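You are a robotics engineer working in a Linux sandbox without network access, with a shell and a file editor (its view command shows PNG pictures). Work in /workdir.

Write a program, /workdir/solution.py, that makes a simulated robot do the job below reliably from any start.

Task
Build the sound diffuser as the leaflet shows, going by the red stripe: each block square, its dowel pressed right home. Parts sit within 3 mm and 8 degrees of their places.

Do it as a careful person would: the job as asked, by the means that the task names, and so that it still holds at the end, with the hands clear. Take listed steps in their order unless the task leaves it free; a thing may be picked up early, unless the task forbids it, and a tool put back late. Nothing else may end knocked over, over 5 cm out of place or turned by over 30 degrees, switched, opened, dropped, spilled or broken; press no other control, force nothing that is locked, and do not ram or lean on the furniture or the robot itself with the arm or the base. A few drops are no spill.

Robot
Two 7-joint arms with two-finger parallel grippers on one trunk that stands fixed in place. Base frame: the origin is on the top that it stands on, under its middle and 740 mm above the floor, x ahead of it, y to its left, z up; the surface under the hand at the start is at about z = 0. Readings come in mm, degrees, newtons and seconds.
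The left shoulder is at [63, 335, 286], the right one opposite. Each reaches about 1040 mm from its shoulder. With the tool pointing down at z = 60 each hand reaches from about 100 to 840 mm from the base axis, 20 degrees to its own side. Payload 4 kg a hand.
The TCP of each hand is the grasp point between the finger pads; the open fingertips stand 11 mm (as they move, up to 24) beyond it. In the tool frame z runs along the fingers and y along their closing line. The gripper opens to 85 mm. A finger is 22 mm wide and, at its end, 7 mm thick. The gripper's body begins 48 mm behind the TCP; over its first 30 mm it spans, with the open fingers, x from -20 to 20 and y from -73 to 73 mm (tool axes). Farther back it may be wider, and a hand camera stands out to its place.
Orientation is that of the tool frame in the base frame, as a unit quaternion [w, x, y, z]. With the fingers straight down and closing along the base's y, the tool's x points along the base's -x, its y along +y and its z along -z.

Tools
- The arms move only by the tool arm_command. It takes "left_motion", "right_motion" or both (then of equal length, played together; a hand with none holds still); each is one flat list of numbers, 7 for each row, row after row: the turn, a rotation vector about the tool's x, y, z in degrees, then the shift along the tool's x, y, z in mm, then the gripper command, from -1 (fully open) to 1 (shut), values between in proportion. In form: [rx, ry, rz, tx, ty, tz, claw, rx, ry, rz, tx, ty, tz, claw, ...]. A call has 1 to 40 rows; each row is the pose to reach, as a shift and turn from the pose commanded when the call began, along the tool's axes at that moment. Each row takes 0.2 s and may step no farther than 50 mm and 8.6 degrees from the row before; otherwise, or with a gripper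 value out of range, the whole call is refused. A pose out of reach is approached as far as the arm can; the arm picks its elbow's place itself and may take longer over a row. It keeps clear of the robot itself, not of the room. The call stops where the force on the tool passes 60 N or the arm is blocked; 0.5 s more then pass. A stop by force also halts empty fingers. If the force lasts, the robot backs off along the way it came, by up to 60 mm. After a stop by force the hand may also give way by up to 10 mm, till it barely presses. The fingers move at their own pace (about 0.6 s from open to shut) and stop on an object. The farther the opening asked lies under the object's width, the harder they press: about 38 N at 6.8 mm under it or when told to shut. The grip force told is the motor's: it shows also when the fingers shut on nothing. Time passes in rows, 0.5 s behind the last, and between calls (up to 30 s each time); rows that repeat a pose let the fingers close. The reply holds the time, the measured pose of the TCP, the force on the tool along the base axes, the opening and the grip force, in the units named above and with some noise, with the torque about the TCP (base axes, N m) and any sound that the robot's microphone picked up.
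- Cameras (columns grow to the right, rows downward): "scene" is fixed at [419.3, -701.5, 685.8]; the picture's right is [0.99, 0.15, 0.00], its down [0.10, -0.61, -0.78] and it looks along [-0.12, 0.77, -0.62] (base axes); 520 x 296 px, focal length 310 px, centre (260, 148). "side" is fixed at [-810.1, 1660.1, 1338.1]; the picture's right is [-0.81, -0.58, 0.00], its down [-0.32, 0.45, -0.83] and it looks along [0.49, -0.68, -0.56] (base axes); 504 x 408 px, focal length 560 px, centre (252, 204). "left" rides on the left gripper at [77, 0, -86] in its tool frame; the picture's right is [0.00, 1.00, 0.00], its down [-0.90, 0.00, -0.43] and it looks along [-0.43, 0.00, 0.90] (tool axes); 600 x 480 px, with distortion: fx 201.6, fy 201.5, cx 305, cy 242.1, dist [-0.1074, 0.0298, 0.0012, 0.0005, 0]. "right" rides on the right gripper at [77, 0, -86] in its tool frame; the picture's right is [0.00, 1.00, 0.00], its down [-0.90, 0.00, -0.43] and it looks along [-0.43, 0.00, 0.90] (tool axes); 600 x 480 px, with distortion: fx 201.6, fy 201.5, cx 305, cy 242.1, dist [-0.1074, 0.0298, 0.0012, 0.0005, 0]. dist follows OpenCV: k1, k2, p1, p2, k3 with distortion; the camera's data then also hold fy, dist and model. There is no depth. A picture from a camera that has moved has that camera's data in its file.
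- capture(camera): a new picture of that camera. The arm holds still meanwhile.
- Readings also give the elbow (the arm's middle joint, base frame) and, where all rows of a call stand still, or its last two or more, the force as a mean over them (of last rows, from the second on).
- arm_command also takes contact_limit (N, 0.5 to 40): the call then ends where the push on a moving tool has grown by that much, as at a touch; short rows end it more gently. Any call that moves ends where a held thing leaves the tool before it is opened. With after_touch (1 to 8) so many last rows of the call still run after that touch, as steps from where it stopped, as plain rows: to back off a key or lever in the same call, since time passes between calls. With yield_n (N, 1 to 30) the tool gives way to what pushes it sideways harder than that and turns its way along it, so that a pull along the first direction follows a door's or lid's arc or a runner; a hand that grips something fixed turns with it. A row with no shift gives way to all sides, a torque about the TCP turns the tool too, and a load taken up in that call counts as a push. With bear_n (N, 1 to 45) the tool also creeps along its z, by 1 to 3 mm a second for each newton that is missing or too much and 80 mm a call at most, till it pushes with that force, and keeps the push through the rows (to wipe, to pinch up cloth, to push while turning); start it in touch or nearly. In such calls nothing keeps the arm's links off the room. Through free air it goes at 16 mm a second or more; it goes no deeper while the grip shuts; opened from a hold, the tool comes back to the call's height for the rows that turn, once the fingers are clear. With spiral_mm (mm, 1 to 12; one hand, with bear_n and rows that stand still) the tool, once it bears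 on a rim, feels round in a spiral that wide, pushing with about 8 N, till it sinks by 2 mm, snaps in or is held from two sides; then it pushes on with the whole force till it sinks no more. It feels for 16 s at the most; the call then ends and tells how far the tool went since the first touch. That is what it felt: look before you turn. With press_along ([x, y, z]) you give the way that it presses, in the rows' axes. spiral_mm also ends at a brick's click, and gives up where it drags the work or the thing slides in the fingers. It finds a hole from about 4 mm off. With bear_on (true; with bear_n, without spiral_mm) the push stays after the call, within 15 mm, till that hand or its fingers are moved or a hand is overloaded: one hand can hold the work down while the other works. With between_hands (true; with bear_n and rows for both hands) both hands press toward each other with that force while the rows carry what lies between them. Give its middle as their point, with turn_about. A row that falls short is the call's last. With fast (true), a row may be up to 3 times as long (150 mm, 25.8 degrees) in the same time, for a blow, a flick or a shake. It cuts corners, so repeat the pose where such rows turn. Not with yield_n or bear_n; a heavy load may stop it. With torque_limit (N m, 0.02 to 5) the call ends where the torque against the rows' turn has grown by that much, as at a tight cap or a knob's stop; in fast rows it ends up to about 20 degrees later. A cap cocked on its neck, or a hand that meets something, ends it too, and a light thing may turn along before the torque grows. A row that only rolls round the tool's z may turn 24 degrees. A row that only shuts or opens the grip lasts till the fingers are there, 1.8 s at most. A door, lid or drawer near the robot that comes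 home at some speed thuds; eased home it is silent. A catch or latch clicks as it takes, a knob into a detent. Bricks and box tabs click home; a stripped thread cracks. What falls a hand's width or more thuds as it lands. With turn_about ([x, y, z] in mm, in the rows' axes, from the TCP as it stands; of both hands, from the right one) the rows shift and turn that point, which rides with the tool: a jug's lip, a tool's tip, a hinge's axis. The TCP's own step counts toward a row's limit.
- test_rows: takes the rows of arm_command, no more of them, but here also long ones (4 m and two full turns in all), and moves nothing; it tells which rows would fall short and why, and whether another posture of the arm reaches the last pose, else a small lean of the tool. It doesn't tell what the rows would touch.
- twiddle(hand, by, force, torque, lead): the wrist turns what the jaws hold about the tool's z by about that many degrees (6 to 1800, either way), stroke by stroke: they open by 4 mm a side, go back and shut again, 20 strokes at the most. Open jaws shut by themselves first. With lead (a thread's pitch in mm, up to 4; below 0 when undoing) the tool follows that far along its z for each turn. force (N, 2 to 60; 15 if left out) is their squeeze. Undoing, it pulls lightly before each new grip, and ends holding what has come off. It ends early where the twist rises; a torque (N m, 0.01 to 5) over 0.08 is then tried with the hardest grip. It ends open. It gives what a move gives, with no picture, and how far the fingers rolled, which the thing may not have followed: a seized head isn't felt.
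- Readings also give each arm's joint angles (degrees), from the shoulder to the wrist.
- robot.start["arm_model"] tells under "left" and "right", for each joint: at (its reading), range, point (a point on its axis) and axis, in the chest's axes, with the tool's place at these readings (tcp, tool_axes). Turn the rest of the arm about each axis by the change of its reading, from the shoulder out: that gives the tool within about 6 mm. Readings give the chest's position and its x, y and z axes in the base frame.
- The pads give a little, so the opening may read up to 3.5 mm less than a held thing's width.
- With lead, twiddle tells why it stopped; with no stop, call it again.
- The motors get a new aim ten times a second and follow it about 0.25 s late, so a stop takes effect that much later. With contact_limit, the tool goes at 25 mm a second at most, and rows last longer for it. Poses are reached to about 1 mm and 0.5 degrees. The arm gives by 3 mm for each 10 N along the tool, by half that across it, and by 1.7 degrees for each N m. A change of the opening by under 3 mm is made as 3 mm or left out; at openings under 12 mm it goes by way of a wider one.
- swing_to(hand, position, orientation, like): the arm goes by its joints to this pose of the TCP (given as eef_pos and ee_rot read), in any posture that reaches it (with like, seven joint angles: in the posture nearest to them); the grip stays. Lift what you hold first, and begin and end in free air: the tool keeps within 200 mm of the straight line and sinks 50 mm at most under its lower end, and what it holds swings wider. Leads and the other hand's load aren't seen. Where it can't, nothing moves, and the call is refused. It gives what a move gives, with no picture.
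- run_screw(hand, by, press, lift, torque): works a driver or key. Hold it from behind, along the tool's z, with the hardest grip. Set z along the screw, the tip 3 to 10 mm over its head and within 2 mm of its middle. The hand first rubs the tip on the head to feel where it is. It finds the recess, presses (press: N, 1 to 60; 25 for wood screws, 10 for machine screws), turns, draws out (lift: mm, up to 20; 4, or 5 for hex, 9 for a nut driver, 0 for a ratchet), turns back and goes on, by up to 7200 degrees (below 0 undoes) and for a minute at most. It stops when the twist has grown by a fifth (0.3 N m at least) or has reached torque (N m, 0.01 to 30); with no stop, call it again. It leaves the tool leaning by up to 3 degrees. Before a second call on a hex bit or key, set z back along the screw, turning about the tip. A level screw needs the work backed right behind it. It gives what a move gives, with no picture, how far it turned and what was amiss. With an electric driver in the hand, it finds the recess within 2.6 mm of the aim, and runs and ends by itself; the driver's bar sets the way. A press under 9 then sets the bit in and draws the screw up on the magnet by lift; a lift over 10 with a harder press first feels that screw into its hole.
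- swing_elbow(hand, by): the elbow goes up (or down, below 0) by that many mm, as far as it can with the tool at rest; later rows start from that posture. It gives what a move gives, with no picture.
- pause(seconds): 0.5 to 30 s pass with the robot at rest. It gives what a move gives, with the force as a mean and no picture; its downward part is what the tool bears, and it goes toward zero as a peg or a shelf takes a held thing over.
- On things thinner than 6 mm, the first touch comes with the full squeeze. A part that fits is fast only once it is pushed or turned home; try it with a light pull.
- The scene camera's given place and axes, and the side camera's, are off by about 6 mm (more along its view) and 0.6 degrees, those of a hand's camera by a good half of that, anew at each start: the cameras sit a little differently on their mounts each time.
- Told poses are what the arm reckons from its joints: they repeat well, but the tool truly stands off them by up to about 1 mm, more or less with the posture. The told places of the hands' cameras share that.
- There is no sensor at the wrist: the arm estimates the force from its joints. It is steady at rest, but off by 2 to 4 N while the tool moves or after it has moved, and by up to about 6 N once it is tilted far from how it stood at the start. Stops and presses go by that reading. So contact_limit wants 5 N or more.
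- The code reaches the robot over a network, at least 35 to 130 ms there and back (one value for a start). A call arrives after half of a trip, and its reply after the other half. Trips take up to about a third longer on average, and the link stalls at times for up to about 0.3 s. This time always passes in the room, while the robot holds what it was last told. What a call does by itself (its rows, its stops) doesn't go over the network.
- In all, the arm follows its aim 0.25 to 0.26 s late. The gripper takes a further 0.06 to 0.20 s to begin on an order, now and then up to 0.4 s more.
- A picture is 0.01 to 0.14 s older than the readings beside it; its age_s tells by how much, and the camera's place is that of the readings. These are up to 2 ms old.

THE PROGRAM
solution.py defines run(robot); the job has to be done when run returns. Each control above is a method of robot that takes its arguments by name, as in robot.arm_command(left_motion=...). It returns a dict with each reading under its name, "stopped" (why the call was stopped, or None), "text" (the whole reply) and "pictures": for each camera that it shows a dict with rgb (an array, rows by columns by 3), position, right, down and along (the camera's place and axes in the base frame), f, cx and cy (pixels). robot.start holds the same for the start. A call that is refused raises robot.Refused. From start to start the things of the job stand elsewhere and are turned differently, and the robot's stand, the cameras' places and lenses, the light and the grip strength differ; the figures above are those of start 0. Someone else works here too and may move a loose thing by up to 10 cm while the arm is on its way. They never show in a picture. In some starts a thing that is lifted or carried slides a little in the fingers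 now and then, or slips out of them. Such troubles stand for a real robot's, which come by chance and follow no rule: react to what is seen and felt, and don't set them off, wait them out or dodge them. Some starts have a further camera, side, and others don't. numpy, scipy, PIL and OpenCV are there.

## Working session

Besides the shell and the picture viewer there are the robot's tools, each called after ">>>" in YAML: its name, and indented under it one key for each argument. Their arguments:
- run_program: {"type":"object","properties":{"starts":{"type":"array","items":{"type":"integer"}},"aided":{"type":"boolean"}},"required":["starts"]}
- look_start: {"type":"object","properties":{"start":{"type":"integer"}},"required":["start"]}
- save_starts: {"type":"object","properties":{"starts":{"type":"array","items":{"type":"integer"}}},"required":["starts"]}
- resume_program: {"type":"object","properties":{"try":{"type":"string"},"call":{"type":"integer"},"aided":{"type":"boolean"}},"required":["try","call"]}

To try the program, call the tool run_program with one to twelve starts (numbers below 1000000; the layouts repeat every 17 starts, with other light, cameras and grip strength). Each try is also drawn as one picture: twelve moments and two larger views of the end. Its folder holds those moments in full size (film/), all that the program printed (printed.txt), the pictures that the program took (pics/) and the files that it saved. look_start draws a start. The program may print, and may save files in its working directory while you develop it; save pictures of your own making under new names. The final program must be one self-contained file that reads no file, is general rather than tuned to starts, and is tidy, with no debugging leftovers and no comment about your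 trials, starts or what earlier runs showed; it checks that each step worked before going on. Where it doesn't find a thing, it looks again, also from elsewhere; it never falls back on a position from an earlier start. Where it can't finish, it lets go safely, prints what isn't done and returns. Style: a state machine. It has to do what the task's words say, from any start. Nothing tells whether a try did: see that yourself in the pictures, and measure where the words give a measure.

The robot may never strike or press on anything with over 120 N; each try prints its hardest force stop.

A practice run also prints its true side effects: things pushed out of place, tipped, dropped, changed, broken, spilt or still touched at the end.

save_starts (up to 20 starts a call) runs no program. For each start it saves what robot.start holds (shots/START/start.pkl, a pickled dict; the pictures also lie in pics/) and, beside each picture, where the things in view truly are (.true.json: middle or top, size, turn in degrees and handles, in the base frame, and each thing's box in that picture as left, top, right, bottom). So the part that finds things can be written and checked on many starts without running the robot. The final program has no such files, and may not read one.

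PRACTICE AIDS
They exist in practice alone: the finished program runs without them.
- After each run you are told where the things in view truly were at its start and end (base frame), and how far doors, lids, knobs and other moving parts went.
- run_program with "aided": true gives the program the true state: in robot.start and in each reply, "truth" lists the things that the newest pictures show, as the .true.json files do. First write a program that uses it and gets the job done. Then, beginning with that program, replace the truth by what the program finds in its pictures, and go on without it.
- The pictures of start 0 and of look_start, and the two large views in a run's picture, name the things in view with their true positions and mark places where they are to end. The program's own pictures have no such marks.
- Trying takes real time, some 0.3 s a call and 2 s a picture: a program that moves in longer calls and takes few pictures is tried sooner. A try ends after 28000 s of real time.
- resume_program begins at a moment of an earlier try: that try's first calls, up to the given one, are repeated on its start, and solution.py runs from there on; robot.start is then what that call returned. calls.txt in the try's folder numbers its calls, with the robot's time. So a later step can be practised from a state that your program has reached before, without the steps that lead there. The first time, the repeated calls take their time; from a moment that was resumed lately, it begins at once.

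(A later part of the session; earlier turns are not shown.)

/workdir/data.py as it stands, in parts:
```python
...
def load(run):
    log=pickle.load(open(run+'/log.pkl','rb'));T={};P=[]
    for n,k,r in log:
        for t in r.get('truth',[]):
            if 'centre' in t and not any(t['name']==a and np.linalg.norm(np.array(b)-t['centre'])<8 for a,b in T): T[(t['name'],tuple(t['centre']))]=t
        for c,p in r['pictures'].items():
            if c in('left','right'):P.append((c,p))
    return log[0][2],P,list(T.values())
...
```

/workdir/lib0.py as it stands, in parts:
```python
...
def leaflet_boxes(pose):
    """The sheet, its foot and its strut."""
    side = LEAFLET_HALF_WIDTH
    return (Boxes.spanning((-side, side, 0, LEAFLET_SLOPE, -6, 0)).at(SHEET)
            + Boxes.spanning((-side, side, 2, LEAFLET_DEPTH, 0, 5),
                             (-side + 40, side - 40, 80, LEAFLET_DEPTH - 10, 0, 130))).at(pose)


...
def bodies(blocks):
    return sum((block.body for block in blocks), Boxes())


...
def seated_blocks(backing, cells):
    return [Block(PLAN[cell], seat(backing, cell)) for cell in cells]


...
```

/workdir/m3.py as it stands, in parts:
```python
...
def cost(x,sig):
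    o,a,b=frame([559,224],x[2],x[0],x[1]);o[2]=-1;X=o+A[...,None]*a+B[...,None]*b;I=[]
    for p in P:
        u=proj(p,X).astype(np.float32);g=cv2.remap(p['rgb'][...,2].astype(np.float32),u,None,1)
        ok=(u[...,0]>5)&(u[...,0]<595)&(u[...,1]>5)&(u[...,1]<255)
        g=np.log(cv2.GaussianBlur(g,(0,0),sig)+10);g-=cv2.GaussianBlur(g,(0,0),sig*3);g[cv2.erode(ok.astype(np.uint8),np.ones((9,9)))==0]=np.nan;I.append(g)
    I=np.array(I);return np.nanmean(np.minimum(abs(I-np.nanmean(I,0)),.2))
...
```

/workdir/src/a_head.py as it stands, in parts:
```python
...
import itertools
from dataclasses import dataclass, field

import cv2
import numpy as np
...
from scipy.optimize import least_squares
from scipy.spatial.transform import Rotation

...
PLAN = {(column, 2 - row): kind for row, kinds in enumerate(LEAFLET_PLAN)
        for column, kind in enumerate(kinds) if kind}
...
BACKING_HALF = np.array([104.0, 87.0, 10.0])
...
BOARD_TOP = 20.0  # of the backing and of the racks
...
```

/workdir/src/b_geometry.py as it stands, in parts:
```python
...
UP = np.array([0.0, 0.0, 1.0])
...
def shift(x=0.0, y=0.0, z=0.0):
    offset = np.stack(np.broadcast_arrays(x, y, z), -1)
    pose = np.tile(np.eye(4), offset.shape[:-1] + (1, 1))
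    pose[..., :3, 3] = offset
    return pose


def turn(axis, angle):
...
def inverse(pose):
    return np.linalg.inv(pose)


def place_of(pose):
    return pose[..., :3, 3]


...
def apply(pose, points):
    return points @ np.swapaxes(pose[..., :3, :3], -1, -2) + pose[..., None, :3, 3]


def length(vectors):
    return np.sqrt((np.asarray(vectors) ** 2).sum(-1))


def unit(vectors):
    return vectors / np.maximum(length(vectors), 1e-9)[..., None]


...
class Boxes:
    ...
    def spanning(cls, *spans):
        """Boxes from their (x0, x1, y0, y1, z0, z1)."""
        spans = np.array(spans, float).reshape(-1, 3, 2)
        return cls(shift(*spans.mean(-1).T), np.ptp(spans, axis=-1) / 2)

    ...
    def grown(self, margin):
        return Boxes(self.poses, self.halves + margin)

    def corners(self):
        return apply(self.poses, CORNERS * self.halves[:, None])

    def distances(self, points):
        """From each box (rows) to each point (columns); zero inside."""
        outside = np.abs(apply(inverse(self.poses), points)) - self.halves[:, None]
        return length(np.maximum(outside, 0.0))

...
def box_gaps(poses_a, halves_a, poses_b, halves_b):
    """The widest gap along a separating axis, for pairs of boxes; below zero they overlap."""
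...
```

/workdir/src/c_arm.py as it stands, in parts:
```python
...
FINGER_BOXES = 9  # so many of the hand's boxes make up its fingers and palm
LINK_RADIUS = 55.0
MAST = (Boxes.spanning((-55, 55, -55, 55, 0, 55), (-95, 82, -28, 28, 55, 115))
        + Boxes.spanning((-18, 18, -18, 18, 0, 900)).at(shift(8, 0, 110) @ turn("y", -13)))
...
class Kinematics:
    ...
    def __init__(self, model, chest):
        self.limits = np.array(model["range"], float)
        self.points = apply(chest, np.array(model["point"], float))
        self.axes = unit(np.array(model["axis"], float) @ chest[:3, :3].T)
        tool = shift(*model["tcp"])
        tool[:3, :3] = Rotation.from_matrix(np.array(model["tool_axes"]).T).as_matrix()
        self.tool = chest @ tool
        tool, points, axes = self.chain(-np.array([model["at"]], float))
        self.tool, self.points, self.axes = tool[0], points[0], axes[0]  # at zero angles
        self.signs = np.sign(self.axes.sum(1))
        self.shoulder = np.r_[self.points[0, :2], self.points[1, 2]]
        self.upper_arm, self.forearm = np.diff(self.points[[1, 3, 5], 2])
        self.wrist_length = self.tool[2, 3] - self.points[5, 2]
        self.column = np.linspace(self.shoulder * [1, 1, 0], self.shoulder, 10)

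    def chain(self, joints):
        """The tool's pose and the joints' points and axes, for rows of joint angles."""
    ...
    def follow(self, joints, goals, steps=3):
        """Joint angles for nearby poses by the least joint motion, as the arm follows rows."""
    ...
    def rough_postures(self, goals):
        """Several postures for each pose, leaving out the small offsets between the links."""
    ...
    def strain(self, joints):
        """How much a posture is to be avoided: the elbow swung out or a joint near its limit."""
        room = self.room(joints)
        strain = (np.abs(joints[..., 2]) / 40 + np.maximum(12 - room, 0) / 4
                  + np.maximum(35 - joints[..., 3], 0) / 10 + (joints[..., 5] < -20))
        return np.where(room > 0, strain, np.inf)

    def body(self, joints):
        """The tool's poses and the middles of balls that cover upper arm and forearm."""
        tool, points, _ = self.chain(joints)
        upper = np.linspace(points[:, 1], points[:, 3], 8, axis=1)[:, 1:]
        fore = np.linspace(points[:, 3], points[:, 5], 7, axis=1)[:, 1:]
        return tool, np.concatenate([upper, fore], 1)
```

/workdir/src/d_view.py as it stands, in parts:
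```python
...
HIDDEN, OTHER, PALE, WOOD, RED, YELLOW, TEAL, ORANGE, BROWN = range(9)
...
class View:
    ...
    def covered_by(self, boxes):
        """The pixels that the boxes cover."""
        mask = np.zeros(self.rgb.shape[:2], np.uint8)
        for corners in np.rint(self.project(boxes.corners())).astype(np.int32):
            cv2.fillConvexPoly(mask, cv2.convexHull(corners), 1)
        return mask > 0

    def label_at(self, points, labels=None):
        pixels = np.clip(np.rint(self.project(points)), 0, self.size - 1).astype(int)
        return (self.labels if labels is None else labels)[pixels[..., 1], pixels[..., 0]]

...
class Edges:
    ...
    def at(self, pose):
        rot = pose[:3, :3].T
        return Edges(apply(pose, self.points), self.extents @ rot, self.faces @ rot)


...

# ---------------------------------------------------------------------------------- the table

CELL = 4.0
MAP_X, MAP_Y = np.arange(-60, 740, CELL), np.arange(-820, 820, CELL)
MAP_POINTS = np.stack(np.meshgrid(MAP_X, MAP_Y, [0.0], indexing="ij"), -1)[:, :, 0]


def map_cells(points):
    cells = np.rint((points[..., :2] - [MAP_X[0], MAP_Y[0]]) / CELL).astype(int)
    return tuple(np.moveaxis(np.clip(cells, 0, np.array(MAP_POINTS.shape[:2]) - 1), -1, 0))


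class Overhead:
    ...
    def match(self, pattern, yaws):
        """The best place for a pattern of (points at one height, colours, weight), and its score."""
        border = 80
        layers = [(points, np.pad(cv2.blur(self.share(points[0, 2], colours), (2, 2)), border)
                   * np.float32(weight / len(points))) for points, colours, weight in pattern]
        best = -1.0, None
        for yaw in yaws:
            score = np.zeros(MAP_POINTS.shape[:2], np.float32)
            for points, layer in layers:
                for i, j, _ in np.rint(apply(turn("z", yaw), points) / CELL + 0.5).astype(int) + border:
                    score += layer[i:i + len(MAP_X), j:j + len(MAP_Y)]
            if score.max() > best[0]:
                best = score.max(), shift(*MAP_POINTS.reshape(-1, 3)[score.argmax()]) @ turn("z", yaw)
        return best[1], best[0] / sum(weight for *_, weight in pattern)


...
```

View /workdir/v/a.png

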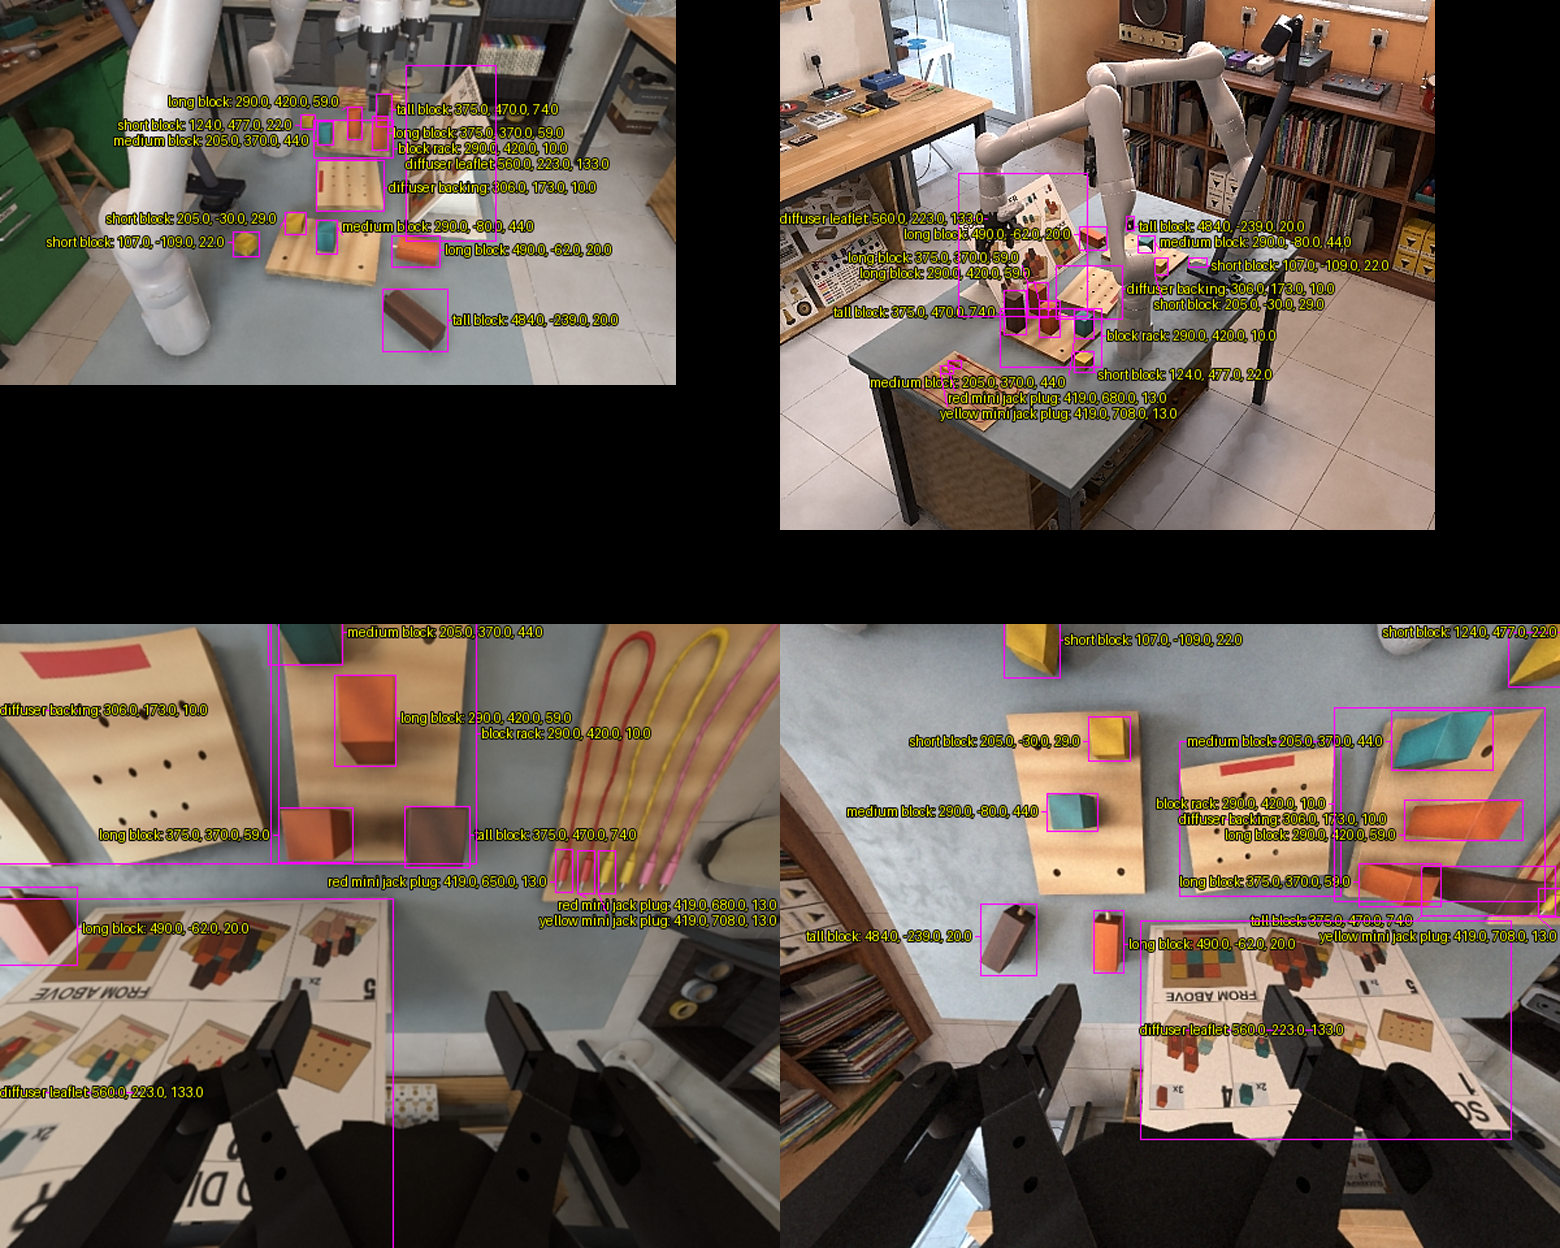

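```bash
cd /workdir && cat > src/f_table.py <<'EOF'
# ---------------------------------------------------------------------------------- the table

@dataclass
class Table:
    """What is known of the things on the table."""
    backing: np.ndarray = None
    leaflet: np.ndarray = None
    loose: list = field(default_factory=list)
    filled: list = field(default_factory=list)
    # The height to keep above at each cell of the map, and where a block could be laid down.
    ground: np.ndarray = field(default_factory=lambda: np.full(MAP_SHAPE, UNSEEN_HEIGHT))
    spots: np.ndarray = field(default_factory=lambda: np.zeros((0, 3)))

    @property
    def board(self):
        return Boxes(shift(z=-BACKING_HALF[2])[None], BACKING_HALF[None]).at(self.backing)

    @property
    def seated(self):
        return seated_blocks(self.backing, self.filled)

    def open_cells(self, kind):
        return [cell for cell in PLAN if PLAN[cell] == kind and cell not in self.filled]

    def boxes(self, without=()):
        if self.backing is None or self.leaflet is None:
            return Boxes()
        loose = [block.boxes for block in self.loose if block not in without]
        return sum(loose, self.board + bodies(self.seated) + leaflet_boxes(self.leaflet))

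    def map_ground(self, views, bases):
        """Maps the racks and other boards, and the bare spots on them and on the table."""
        things = self.boxes()
        wood, bare = np.zeros((2,) + MAP_SHAPE)
        for view in views:
            labels = np.where(view.covered_by(things.grown(3.0)), HIDDEN, view.labels)
            labels = view.label_at(MAP_POINTS + BOARD_TOP * UP, labels)
            weight = unit(view.eye - MAP_POINTS)[..., 2] ** 3
            wood += weight * np.isin(labels, (WOOD, RED, YELLOW))
            bare += weight * np.isin(labels, (PALE, OTHER))
        seen = wood + bare > 0.1
        nearest = ndimage.distance_transform_edt(~seen, return_distances=False, return_indices=True)
        boards = ndimage.binary_opening(ndimage.binary_closing(wood > bare), iterations=2)
        boards = ndimage.binary_dilation(boards, iterations=4, mask=wood > bare)[tuple(nearest)]
        covered = things.distances((MAP_POINTS + 10 * UP).reshape(-1, 3)).min(0).reshape(MAP_SHAPE) < 12
        under_backing = self.board.distances(MAP_POINTS.reshape(-1, 3))[0].reshape(MAP_SHAPE) < 4
        self.ground = BOARD_TOP * ndimage.binary_dilation(boards & ~under_backing)

        feet = np.transpose(map_cells((things + bases).corners().reshape(-1, 3)))[:, ::-1]
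        on_table = cv2.fillConvexPoly(np.zeros(MAP_SHAPE, np.uint8),
                                      cv2.convexHull(feet.astype(np.int32)), 1) > 0
        free = on_table & seen & ~covered
        room = CELL * sum(ndimage.distance_transform_edt(free & level) for level in (boards, ~boards))
        spots = []
        while room.max() > 30 and len(spots) < 24:
            cell = np.unravel_index(room.argmax(), MAP_SHAPE)
            spots.append(MAP_POINTS[cell] + self.ground[cell] * UP)
            room[length(MAP_POINTS - MAP_POINTS[cell]) < 55] = 0
        self.spots = np.reshape(spots, (-1, 3))


EOF
cat > src/g_space.py <<'EOF'
# ---------------------------------------------------------------------------------- clear ways

TIGHT_GAP, EASY_GAP, SWING_GAP = 1.5, 7.0, 18.0
LATTICE = np.array(list(itertools.product((-1.0, 0.0, 1.0), repeat=3)))
BEYOND_TABLE = Boxes.spanning((-400, -200, -900, 900, 0, 1500), (-400, 1200, 850, 900, 0, 1500),
                              (-400, 1200, -900, -850, 0, 1500))


def gap_cost(gaps):
    return np.where(gaps > TIGHT_GAP, np.maximum(EASY_GAP - gaps, 0) / 2, np.inf)


def swing_time(start, end):
    return np.abs(end - start).max(-1) / 20


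class Space:
    """One arm among all that it has to keep clear of. A shape is the boxes that ride with the tool."""

    def __init__(self, kinematics, boxes, ground):
        self.kinematics, self.ground = kinematics, ground
        self.near_links = boxes + MAST + BEYOND_TABLE
        self.near_hand = self.near_links + kinematics.column

    def hand_gaps(self, tools, shape):
        poses = (tools[..., None, :, :] @ shape.poses).reshape(-1, 4, 4)
        halves = np.resize(shape.halves, (len(poses), 3))
        points = apply(poses, LATTICE * halves[:, None])
        gaps = np.minimum((points[..., 2] - self.ground[map_cells(points)]).min(1), SWING_GAP + 5)
        thing, part = np.nonzero(self.near_hand.distances(place_of(poses)) < length(halves) + gaps)
        things = self.near_hand[thing]
        np.minimum.at(gaps, part, box_gaps(poses[part], halves[part], things.poses, things.halves))
        return gaps.reshape(tools.shape[:-2] + (len(shape.poses),)).min(-1)

    def link_gaps(self, tools, balls, shape):
        around = self.near_links.distances(balls.reshape(-1, 3)).min(0).reshape(balls.shape[:2])
        upper_arm = apply(inverse(tools), balls[:, :UPPER_ARM_BALLS])
        own = shape.distances(upper_arm.reshape(-1, 3)).min(0).reshape(upper_arm.shape[:2])
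        return np.c_[around, own, balls[..., 2] - BOARD_TOP].min(1) - LINK_RADIUS

    def gaps(self, joints, shape):
        tools, balls = self.kinematics.body(joints)
        return np.minimum(self.hand_gaps(tools, shape), self.link_gaps(tools, balls, shape))

    def strains(self, joints, ways, shape):
        """The strain at each pose of straight ways that are followed from the given postures."""
        strains = []
        for goals in np.swapaxes(ways, 0, 1):
            joints = self.kinematics.follow(joints, goals)
            tools, balls = self.kinematics.body(joints)
            missed = np.where(length(place_of(tools) - place_of(goals)) < 1, 0, np.inf)
            strains.append(self.kinematics.strain(joints) + missed
                           + gap_cost(self.link_gaps(tools, balls, shape)))
        return np.transpose(strains)

    def postures(self, ways, costs, shape):
        """All postures from which the ways can be followed: the way's index, the joints, the cost."""
        joints = self.kinematics.rough_postures(ways[:, 0])
        way, posture = np.nonzero(np.isfinite(self.kinematics.strain(joints) + costs[:, None]))
        if not len(way):
            return way, np.zeros((0, 7)), np.zeros(0)
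        joints = self.kinematics.follow(joints[way, posture], ways[way, 0])
        costs = costs[way] + self.strains(joints, ways[way], shape).max(1)
        return tuple(part[np.isfinite(costs)] for part in (way, joints, costs))

    def can_swing(self, start, end, shape):
        """Whether the joints can go straight there; only close to the ends may it be tight."""
        rough = place_of(self.kinematics.chain(np.linspace(start, end, 9))[0])
        if (length(rough - np.linspace(rough[0], rough[-1], 9)).max() > 170
                or rough[:, 2].min() < rough[[0, -1], 2].min() - 35):
            return False
        count = int(max(length(np.diff(rough, axis=0)).sum() / 15, 5 * swing_time(start, end))) + 3
        joints = np.linspace(start, end, count)
        gaps = self.gaps(joints, shape)
        parts = apply(self.kinematics.chain(joints)[0], place_of(shape.poses))
        needed = [max(gaps[i] - 2, min(gaps[i], TIGHT_GAP) - 0.2)
                  + 0.2 * np.maximum(length(parts - parts[i]).max(1) - 60, 0) for i in (0, -1)]
        return bool((gaps >= np.minimum(np.minimum(*needed), SWING_GAP)).all())

    def waypoints(self, start, end, shape, scattered, rng):
        """Postures in free air: above the direct way, drawn back from its ends, and scattered."""
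        kinematics = self.kinematics
        direct = np.linspace(start, end, 5)
        tools = kinematics.chain(direct)[0]
        seeds = [direct] * 3 + [direct[[0, -1]]] * 2
        goals = ([shift(z=rise) @ tools for rise in (60, 130, 220)]
                 + [tools[[0, -1]] @ shift(z=-back) for back in (60, 140)])
        joints = kinematics.follow(np.concatenate(seeds), np.concatenate(goals), 5)
        joints = np.r_[joints, rng.choice(joints, scattered) + rng.normal(0, 20, (scattered, 7))]
        tools = kinematics.chain(joints)[0]
        return joints[(kinematics.room(joints) > 0) & (self.gaps(joints, shape) >= SWING_GAP)
                      & (tools[:, 2, 3] < 520) & (tools[:, 2, 2] < 0.1)]

    def route(self, start, end, shape, rng):
        """The postures to swing through, the last being the end; None if there is no clear way."""
        for scattered in (0, 30, 80):
            nodes = np.r_[[start, end], self.waypoints(start, end, shape, scattered, rng)]
            places = place_of(self.kinematics.chain(nodes)[0])
            costs = 1 + swing_time(nodes[:, None], nodes) + length(places[:, None] - places) / 200
            proven = set()
            while True:
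                after = dijkstra(costs, indices=1, return_predecessors=True)[1]
                if after[0] < 0:
                    break
                stops = [0]
                while stops[-1] != 1:
                    stops.append(after[stops[-1]])
                for a, b in zip(stops, stops[1:]):
                    if (a, b) not in proven and not self.can_swing(nodes[a], nodes[b], shape):
                        costs[a, b] = costs[b, a] = np.inf
                        break
                    proven.add((a, b))
                else:
                    return nodes[stops[1:]]
        return None


EOF
python3 - <<'EOF'
import re
p='/workdir/src/a_head.py';s=open(p).read()
s=s.replace("from scipy.spatial.transform","from scipy.sparse.csgraph import dijkstra\nfrom scipy.spatial.transform")
s=s.replace("from dataclasses import dataclass, field\n","from dataclasses import dataclass, field\nfrom enum import Enum, auto\n")
s=s.rstrip()+"\nUNSEEN_HEIGHT = 270.0  # until the table has been seen, the leaflet's top may be anywhere\n\n"
open(p,'w').write(s)
p='/workdir/src/c_arm.py';s=open(p).read()
s=s.replace("LINK_RADIUS = 55.0\n","LINK_RADIUS, UPPER_ARM_BALLS = 55.0, 7\n")
s=s.replace("        self.column = np.linspace(self.shoulder * [1, 1, 0], self.shoulder, 10)\n",
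"""        height = self.shoulder[2] + LINK_RADIUS
        self.column = Boxes(shift(*self.shoulder[:2], height / 2) @ turn("z", np.arange(0, 180, 45)),
                            np.tile([47, 20, height / 2], (4, 1)))
""")
s=s.replace("points[:, 3], 8, axis=1)","points[:, 3], UPPER_ARM_BALLS + 1, axis=1)")
open(p,'w').write(s)
p='/workdir/src/d_view.py';s=open(p).read()
s=s.replace("""-1)[:, :, 0]
""","""-1)[:, :, 0]
MAP_SHAPE = MAP_POINTS.shape[:2]
""").replace("np.array(MAP_POINTS.shape[:2]) - 1","np.array(MAP_SHAPE) - 1").replace("np.zeros(MAP_POINTS.shape[:2], np.float32)","np.zeros(MAP_SHAPE, np.float32)").replace("-- the table","-- the map")
open(p,'w').write(s)
EOF
python3 - <<'EOF'
import pickle,numpy as np
st=pickle.load(open('/workdir/shots/0/start.pkl','rb'))
print(st['arm_model']['left']['range']); print([k for k in st])
log=pickle.load(open('/workdir/runs/003_start0/log.pkl','rb'))
for n,k,r,_ in log:
    print(n,{a:b for a,b in k.items() if 'motion' not in a and a not in('position','orientation','like')},{a:b for a,b in r.items() if not a.startswith(('left','right','chest','truth','pictures','text')) and b}, r.get('right_eef_pos'),r.get('right_wrist_force'))
EOF
ls runs/003_start0 runs/003_start0/pics | head -30; cat runs/003_start0/pics/*right.json | head -c 900
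```

```text
[[-175.0, 175.0], [-126.0, 126.0], [-175.0, 175.0], [2.0, 145.0], [-175.0, 175.0], [-117.0, 117.0], [-175.0, 175.0]]
['stopped', 'text', 'time', 'left_eef_pos', 'left_ee_rot', 'left_wrist_force', 'left_ft_torque', 'left_opening', 'left_finger_force', 'left_joint angles', 'left_elbow', 'right_eef_pos', 'right_ee_rot', 'right_wrist_force', 'right_ft_torque', 'right_opening', 'right_finger_force', 'right_joint angles', 'right_elbow', 'chest position', 'chest axes', 'pictures', 'arm_model']
arm_command {} {'time': 1.8} [372.9, 50.6, 334.0] [0.0, -0.1, 0.2]
arm_command {} {'time': 4.1} [373.0, 50.6, 333.9] [0.1, -0.1, 0.1]
arm_command {} {'time': 5.9} [372.9, 50.6, 333.9] [0.0, -0.1, 0.1]
pause {'seconds': 0.5} {'time': 7.0} [373.0, 50.6, 333.8] [0.1, -0.2, 0.1]
arm_command {} {'time': 9.7} [204.0, -29.8, 129.6] [0.2, 0.5, 0.0]
pause {'seconds': 0.5} {'time': 10.8} [204.1, -29.7, 129.6] [-0.7, 0.3, -0.2]
pause {'seconds': 0.5} {'time': 11.9} [204.1, -29.7, 129.7] [-0.6, 0.3, -0.2]
capture {'camera': 'right'} {} None None
arm_command {} {'time': 12.9} [203.5, -29.6, 47.9] [1.4, 0.2, 0.2]
capture {'camera': 'right'} {} None None
arm_command {} {'time': 14.9} [204.0, -29.9, 48.1] [1.7, 1.3, -0.3]
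capture {'camera': 'right'} {} None None
arm_command {} {'time': 16.0} [203.7, -29.2, 120.2] [-0.2, -0.3, -1.2]
capture {'camera': 'right'} {} None None
arm_command {} {'time': 17.8} [357.6, 118.8, 118.2] [0.7, -1.3, 0.2]
capture {'camera': 'right'} {} None None
arm_command {} {'time': 19.2} [356.9, 119.0, 65.0] [1.7, 2.1, -0.6]
capture {'camera': 'right'} {} None None
arm_command {} {'time': 20.5} [356.8, 118.9, 61.8] [-1.0, 0.6, 0.4]
arm_command {} {'time': 21.7} [356.7, 118.9, 60.0] [-0.2, -1.4, -0.3]
arm_command {} {'time': 22.8} [357.4, 118.6, 58.5] [1.4, -1.7, 2.4]
arm_command {} {'time': 24.0} [357.6, 118.7, 57.7] [1.8, -1.7, 4.8]
arm_command {} {'time': 25.3} [357.5, 118.6, 56.9] [2.1, -1.8, 6.1]
arm_command {} {'time': 26.4} [357.6, 118.6, 54.1] [0.6, -0.5, 5.6]
arm_command {} {'time': 27.6} [357.5, 118.6, 53.7] [1.6, -1.4, 8.0]
arm_command {} {'time': 28.8} [357.5, 118.6, 53.2] [1.1, -2.3, 11.3]
arm_command {} {'time': 30.0} [357.5, 118.6, 52.7] [0.7, -3.0, 13.3]
arm_command {} {'time': 31.2} [357.4, 118.8, 52.3] [0.4, -3.7, 15.4]
arm_command {} {'time': 32.4, 'heard': 'snap'} [357.4, 118.6, 48.5] [0.8, -4.5, 12.9]
arm_command {} {'time': 33.5} [357.4, 118.7, 48.2] [0.5, -4.7, 15.1]
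arm_command {} {'time': 34.7} [357.5, 118.7, 48.1] [-0.2, -6.0, 19.1]
arm_command {} {'time': 35.9} [357.5, 118.7, 48.1] [-1.0, -7.2, 22.7]
arm_command {} {'time': 37.1} [357.5, 118.7, 48.1] [2.5, -1.5, 4.9]
arm_command {} {'time': 38.2} [357.2, 118.6, 48.1] [2.6, -0.6, 1.4]
arm_command {} {'time': 39.4} [356.7, 118.7, 48.9] [-0.1, -0.2, -3.3]
arm_command {} {'time': 40.6} [357.3, 118.8, 48.0] [-2.0, -2.7, 6.3]
arm_command {} {'time': 41.8} [357.3, 118.8, 48.0] [-0.8, -0.9, 2.7]
arm_command {} {'time': 42.8} [357.3, 118.7, 46.8] [-0.9, -0.4, 1.0]
arm_command {} {'time': 44.0} [356.9, 118.8, 169.5] [1.8, -1.1, 0.6]
capture {'camera': 'right'} {} None None
arm_command {} {'time': 46.4} [289.4, -78.8, 160.3] [1.0, -0.6, 0.0]
arm_command {} {'time': 47.4} [288.7, -78.9, 77.6] [0.2, 0.1, 0.6]
arm_command {} {'time': 49.0} [289.2, -78.8, 78.0] [0.8, -0.1, -0.2]
arm_command {} {'time': 50.2} [288.9, -79.0, 170.0] [-0.2, 0.0, -1.0]
capture {'camera': 'right'} {} None None
arm_command {} {'time': 52.9} [311.4, 152.4, 169.5] [1.2, 1.5, -0.7]
capture {'camera': 'right'} {} None None
arm_command {} {'time': 55.1} [311.0, 153.3, 96.7] [1.6, 0.9, -0.2]
arm_command {'contact_limit': 6} {'stopped': "stopped in row 6 (right hand): the force on the tool changed by as much as was asked; the commanded pose now lies on the row's line, as far along as the tool got", 'time': 56.8, 'stopped in row 6 (right hand)': "the force on the tool changed by as much as was asked; the commanded pose now lies on the row's line, as far along as the tool got"} [310.1, 153.8, 89.8] [-0.7, -0.3, -0.5]
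pause {'seconds': 0.5} {'time': 57.9} [310.5, 153.1, 89.9] [0.5, -0.3, -0.4]
arm_command {'bear_n': 30, 'spiral_mm': 5} {'stopped': 'stopped in row 4 (right hand): it sank and bears again, or is held from two sides; the commanded pose is now the measured one', 'time': 62.0, 'the right tool went since the first touch': [-1.5, -0.7, -14.6], 'heard': 'snap', 'stopped in row 4 (right hand)': 'it sank and bears again, or is held from two sides; the commanded pose is now the measured one'} [308.6, 153.3, 74.8] [-1.5, -2.1, 0.2]
pause {'seconds': 0.5} {'time': 63.0} [309.0, 154.0, 75.0] [-0.4, -1.2, -1.7]
arm_command {'bear_n': 35} {'time': 65.0} [308.5, 157.4, 63.5] [-4.7, -5.5, 25.4]
pause {'seconds': 0.5} {'time': 66.1} [308.5, 157.4, 63.5] [-4.6, -5.5, 25.5]
arm_command {} {'time': 67.9} [308.5, 157.2, 63.6] [0.8, 0.2, -0.2]
pause {'seconds': 0.5} {'time': 69.0} [308.4, 157.1, 63.5] [0.8, 0.2, -0.3]
arm_command {} {'time': 70.3} [312.0, 151.5, 153.4] [1.2, 0.1, -0.7]
capture {'camera': 'right'} {} None None
arm_command {} {'time': 71.8} [312.1, 151.5, 153.0] [1.0, 0.1, -0.6]
capture {'camera': 'right'} {} None None
arm_command {} {'time': 74.4} [300.9, -0.4, 236.7] [0.3, 0.0, -0.2]
arm_command {} {'time': 76.4} [301.1, -0.2, 236.3] [0.0, 0.0, -0.4]
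capture {'camera': 'left'} {} None None
arm_command {} {'time': 79.3} [301.2, -0.2, 236.4] [-0.3, -0.7, -0.4]
capture {'camera': 'left'} {} None None
runs/003_start0:
calls.txt
film
film.png
log.pkl
pics
printed.txt
solution.py

runs/003_start0/pics:
000_left.json
000_left.png
000_right.json
000_right.png
000_scene.json
000_scene.png
000_side.json
000_side.png
010_right.json
010_right.png
012_right.json
012_right.png
014_right.json
014_right.png
016_right.json
016_right.png
019_right.json
019_right.png
021_right.json
021_right.png
{"position": [295.2, 50.8, 419.6], "right": [-0.0024, 1.0, 0.0012], "down": [0.9023, 0.0017, 0.4312], "along": [0.4312, 0.0021, -0.9023], "f": 201.6, "cx": 305.0, "cy": 242.1, "fy": 201.5, "dist": [-0.1074, 0.0298, 0.0012, 0.0005, 0], "model": "radial", "age_s": 0.116}{"position": [203.1, 47.9, 215.3], "right": [1.0, 0.004, 0.0011], "down": [0.0031, -0.9019, 0.4321], "along": [0.0027, -0.4321, -0.9019], "f": 201.6, "cx": 305.0, "cy": 242.1, "fy": 201.5, "dist": [-0.1074, 0.0298, 0.0012, 0.0005, 0], "model": "radial", "age_s": 0.13}{"position": [202.4, 48.0, 133.6], "right": [1.0, 0.0038, 0.0014], "down": [0.0029, -0.9016, 0.4327], "along": [0.003, -0.4326, -0.9016], "f": 201.6, "cx": 305.0, "cy": 242.1, "fy": 201.5, "dist": [-0.1074, 0.0298, 0.0012, 0.0005, 0], "model": "radial", "age_s": 0.111}{"position": [203.2, 47.8, 133.5], "right": [1.0, 0.0029, 0.0013], "down": [0.002, -0.9016, 0.
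```

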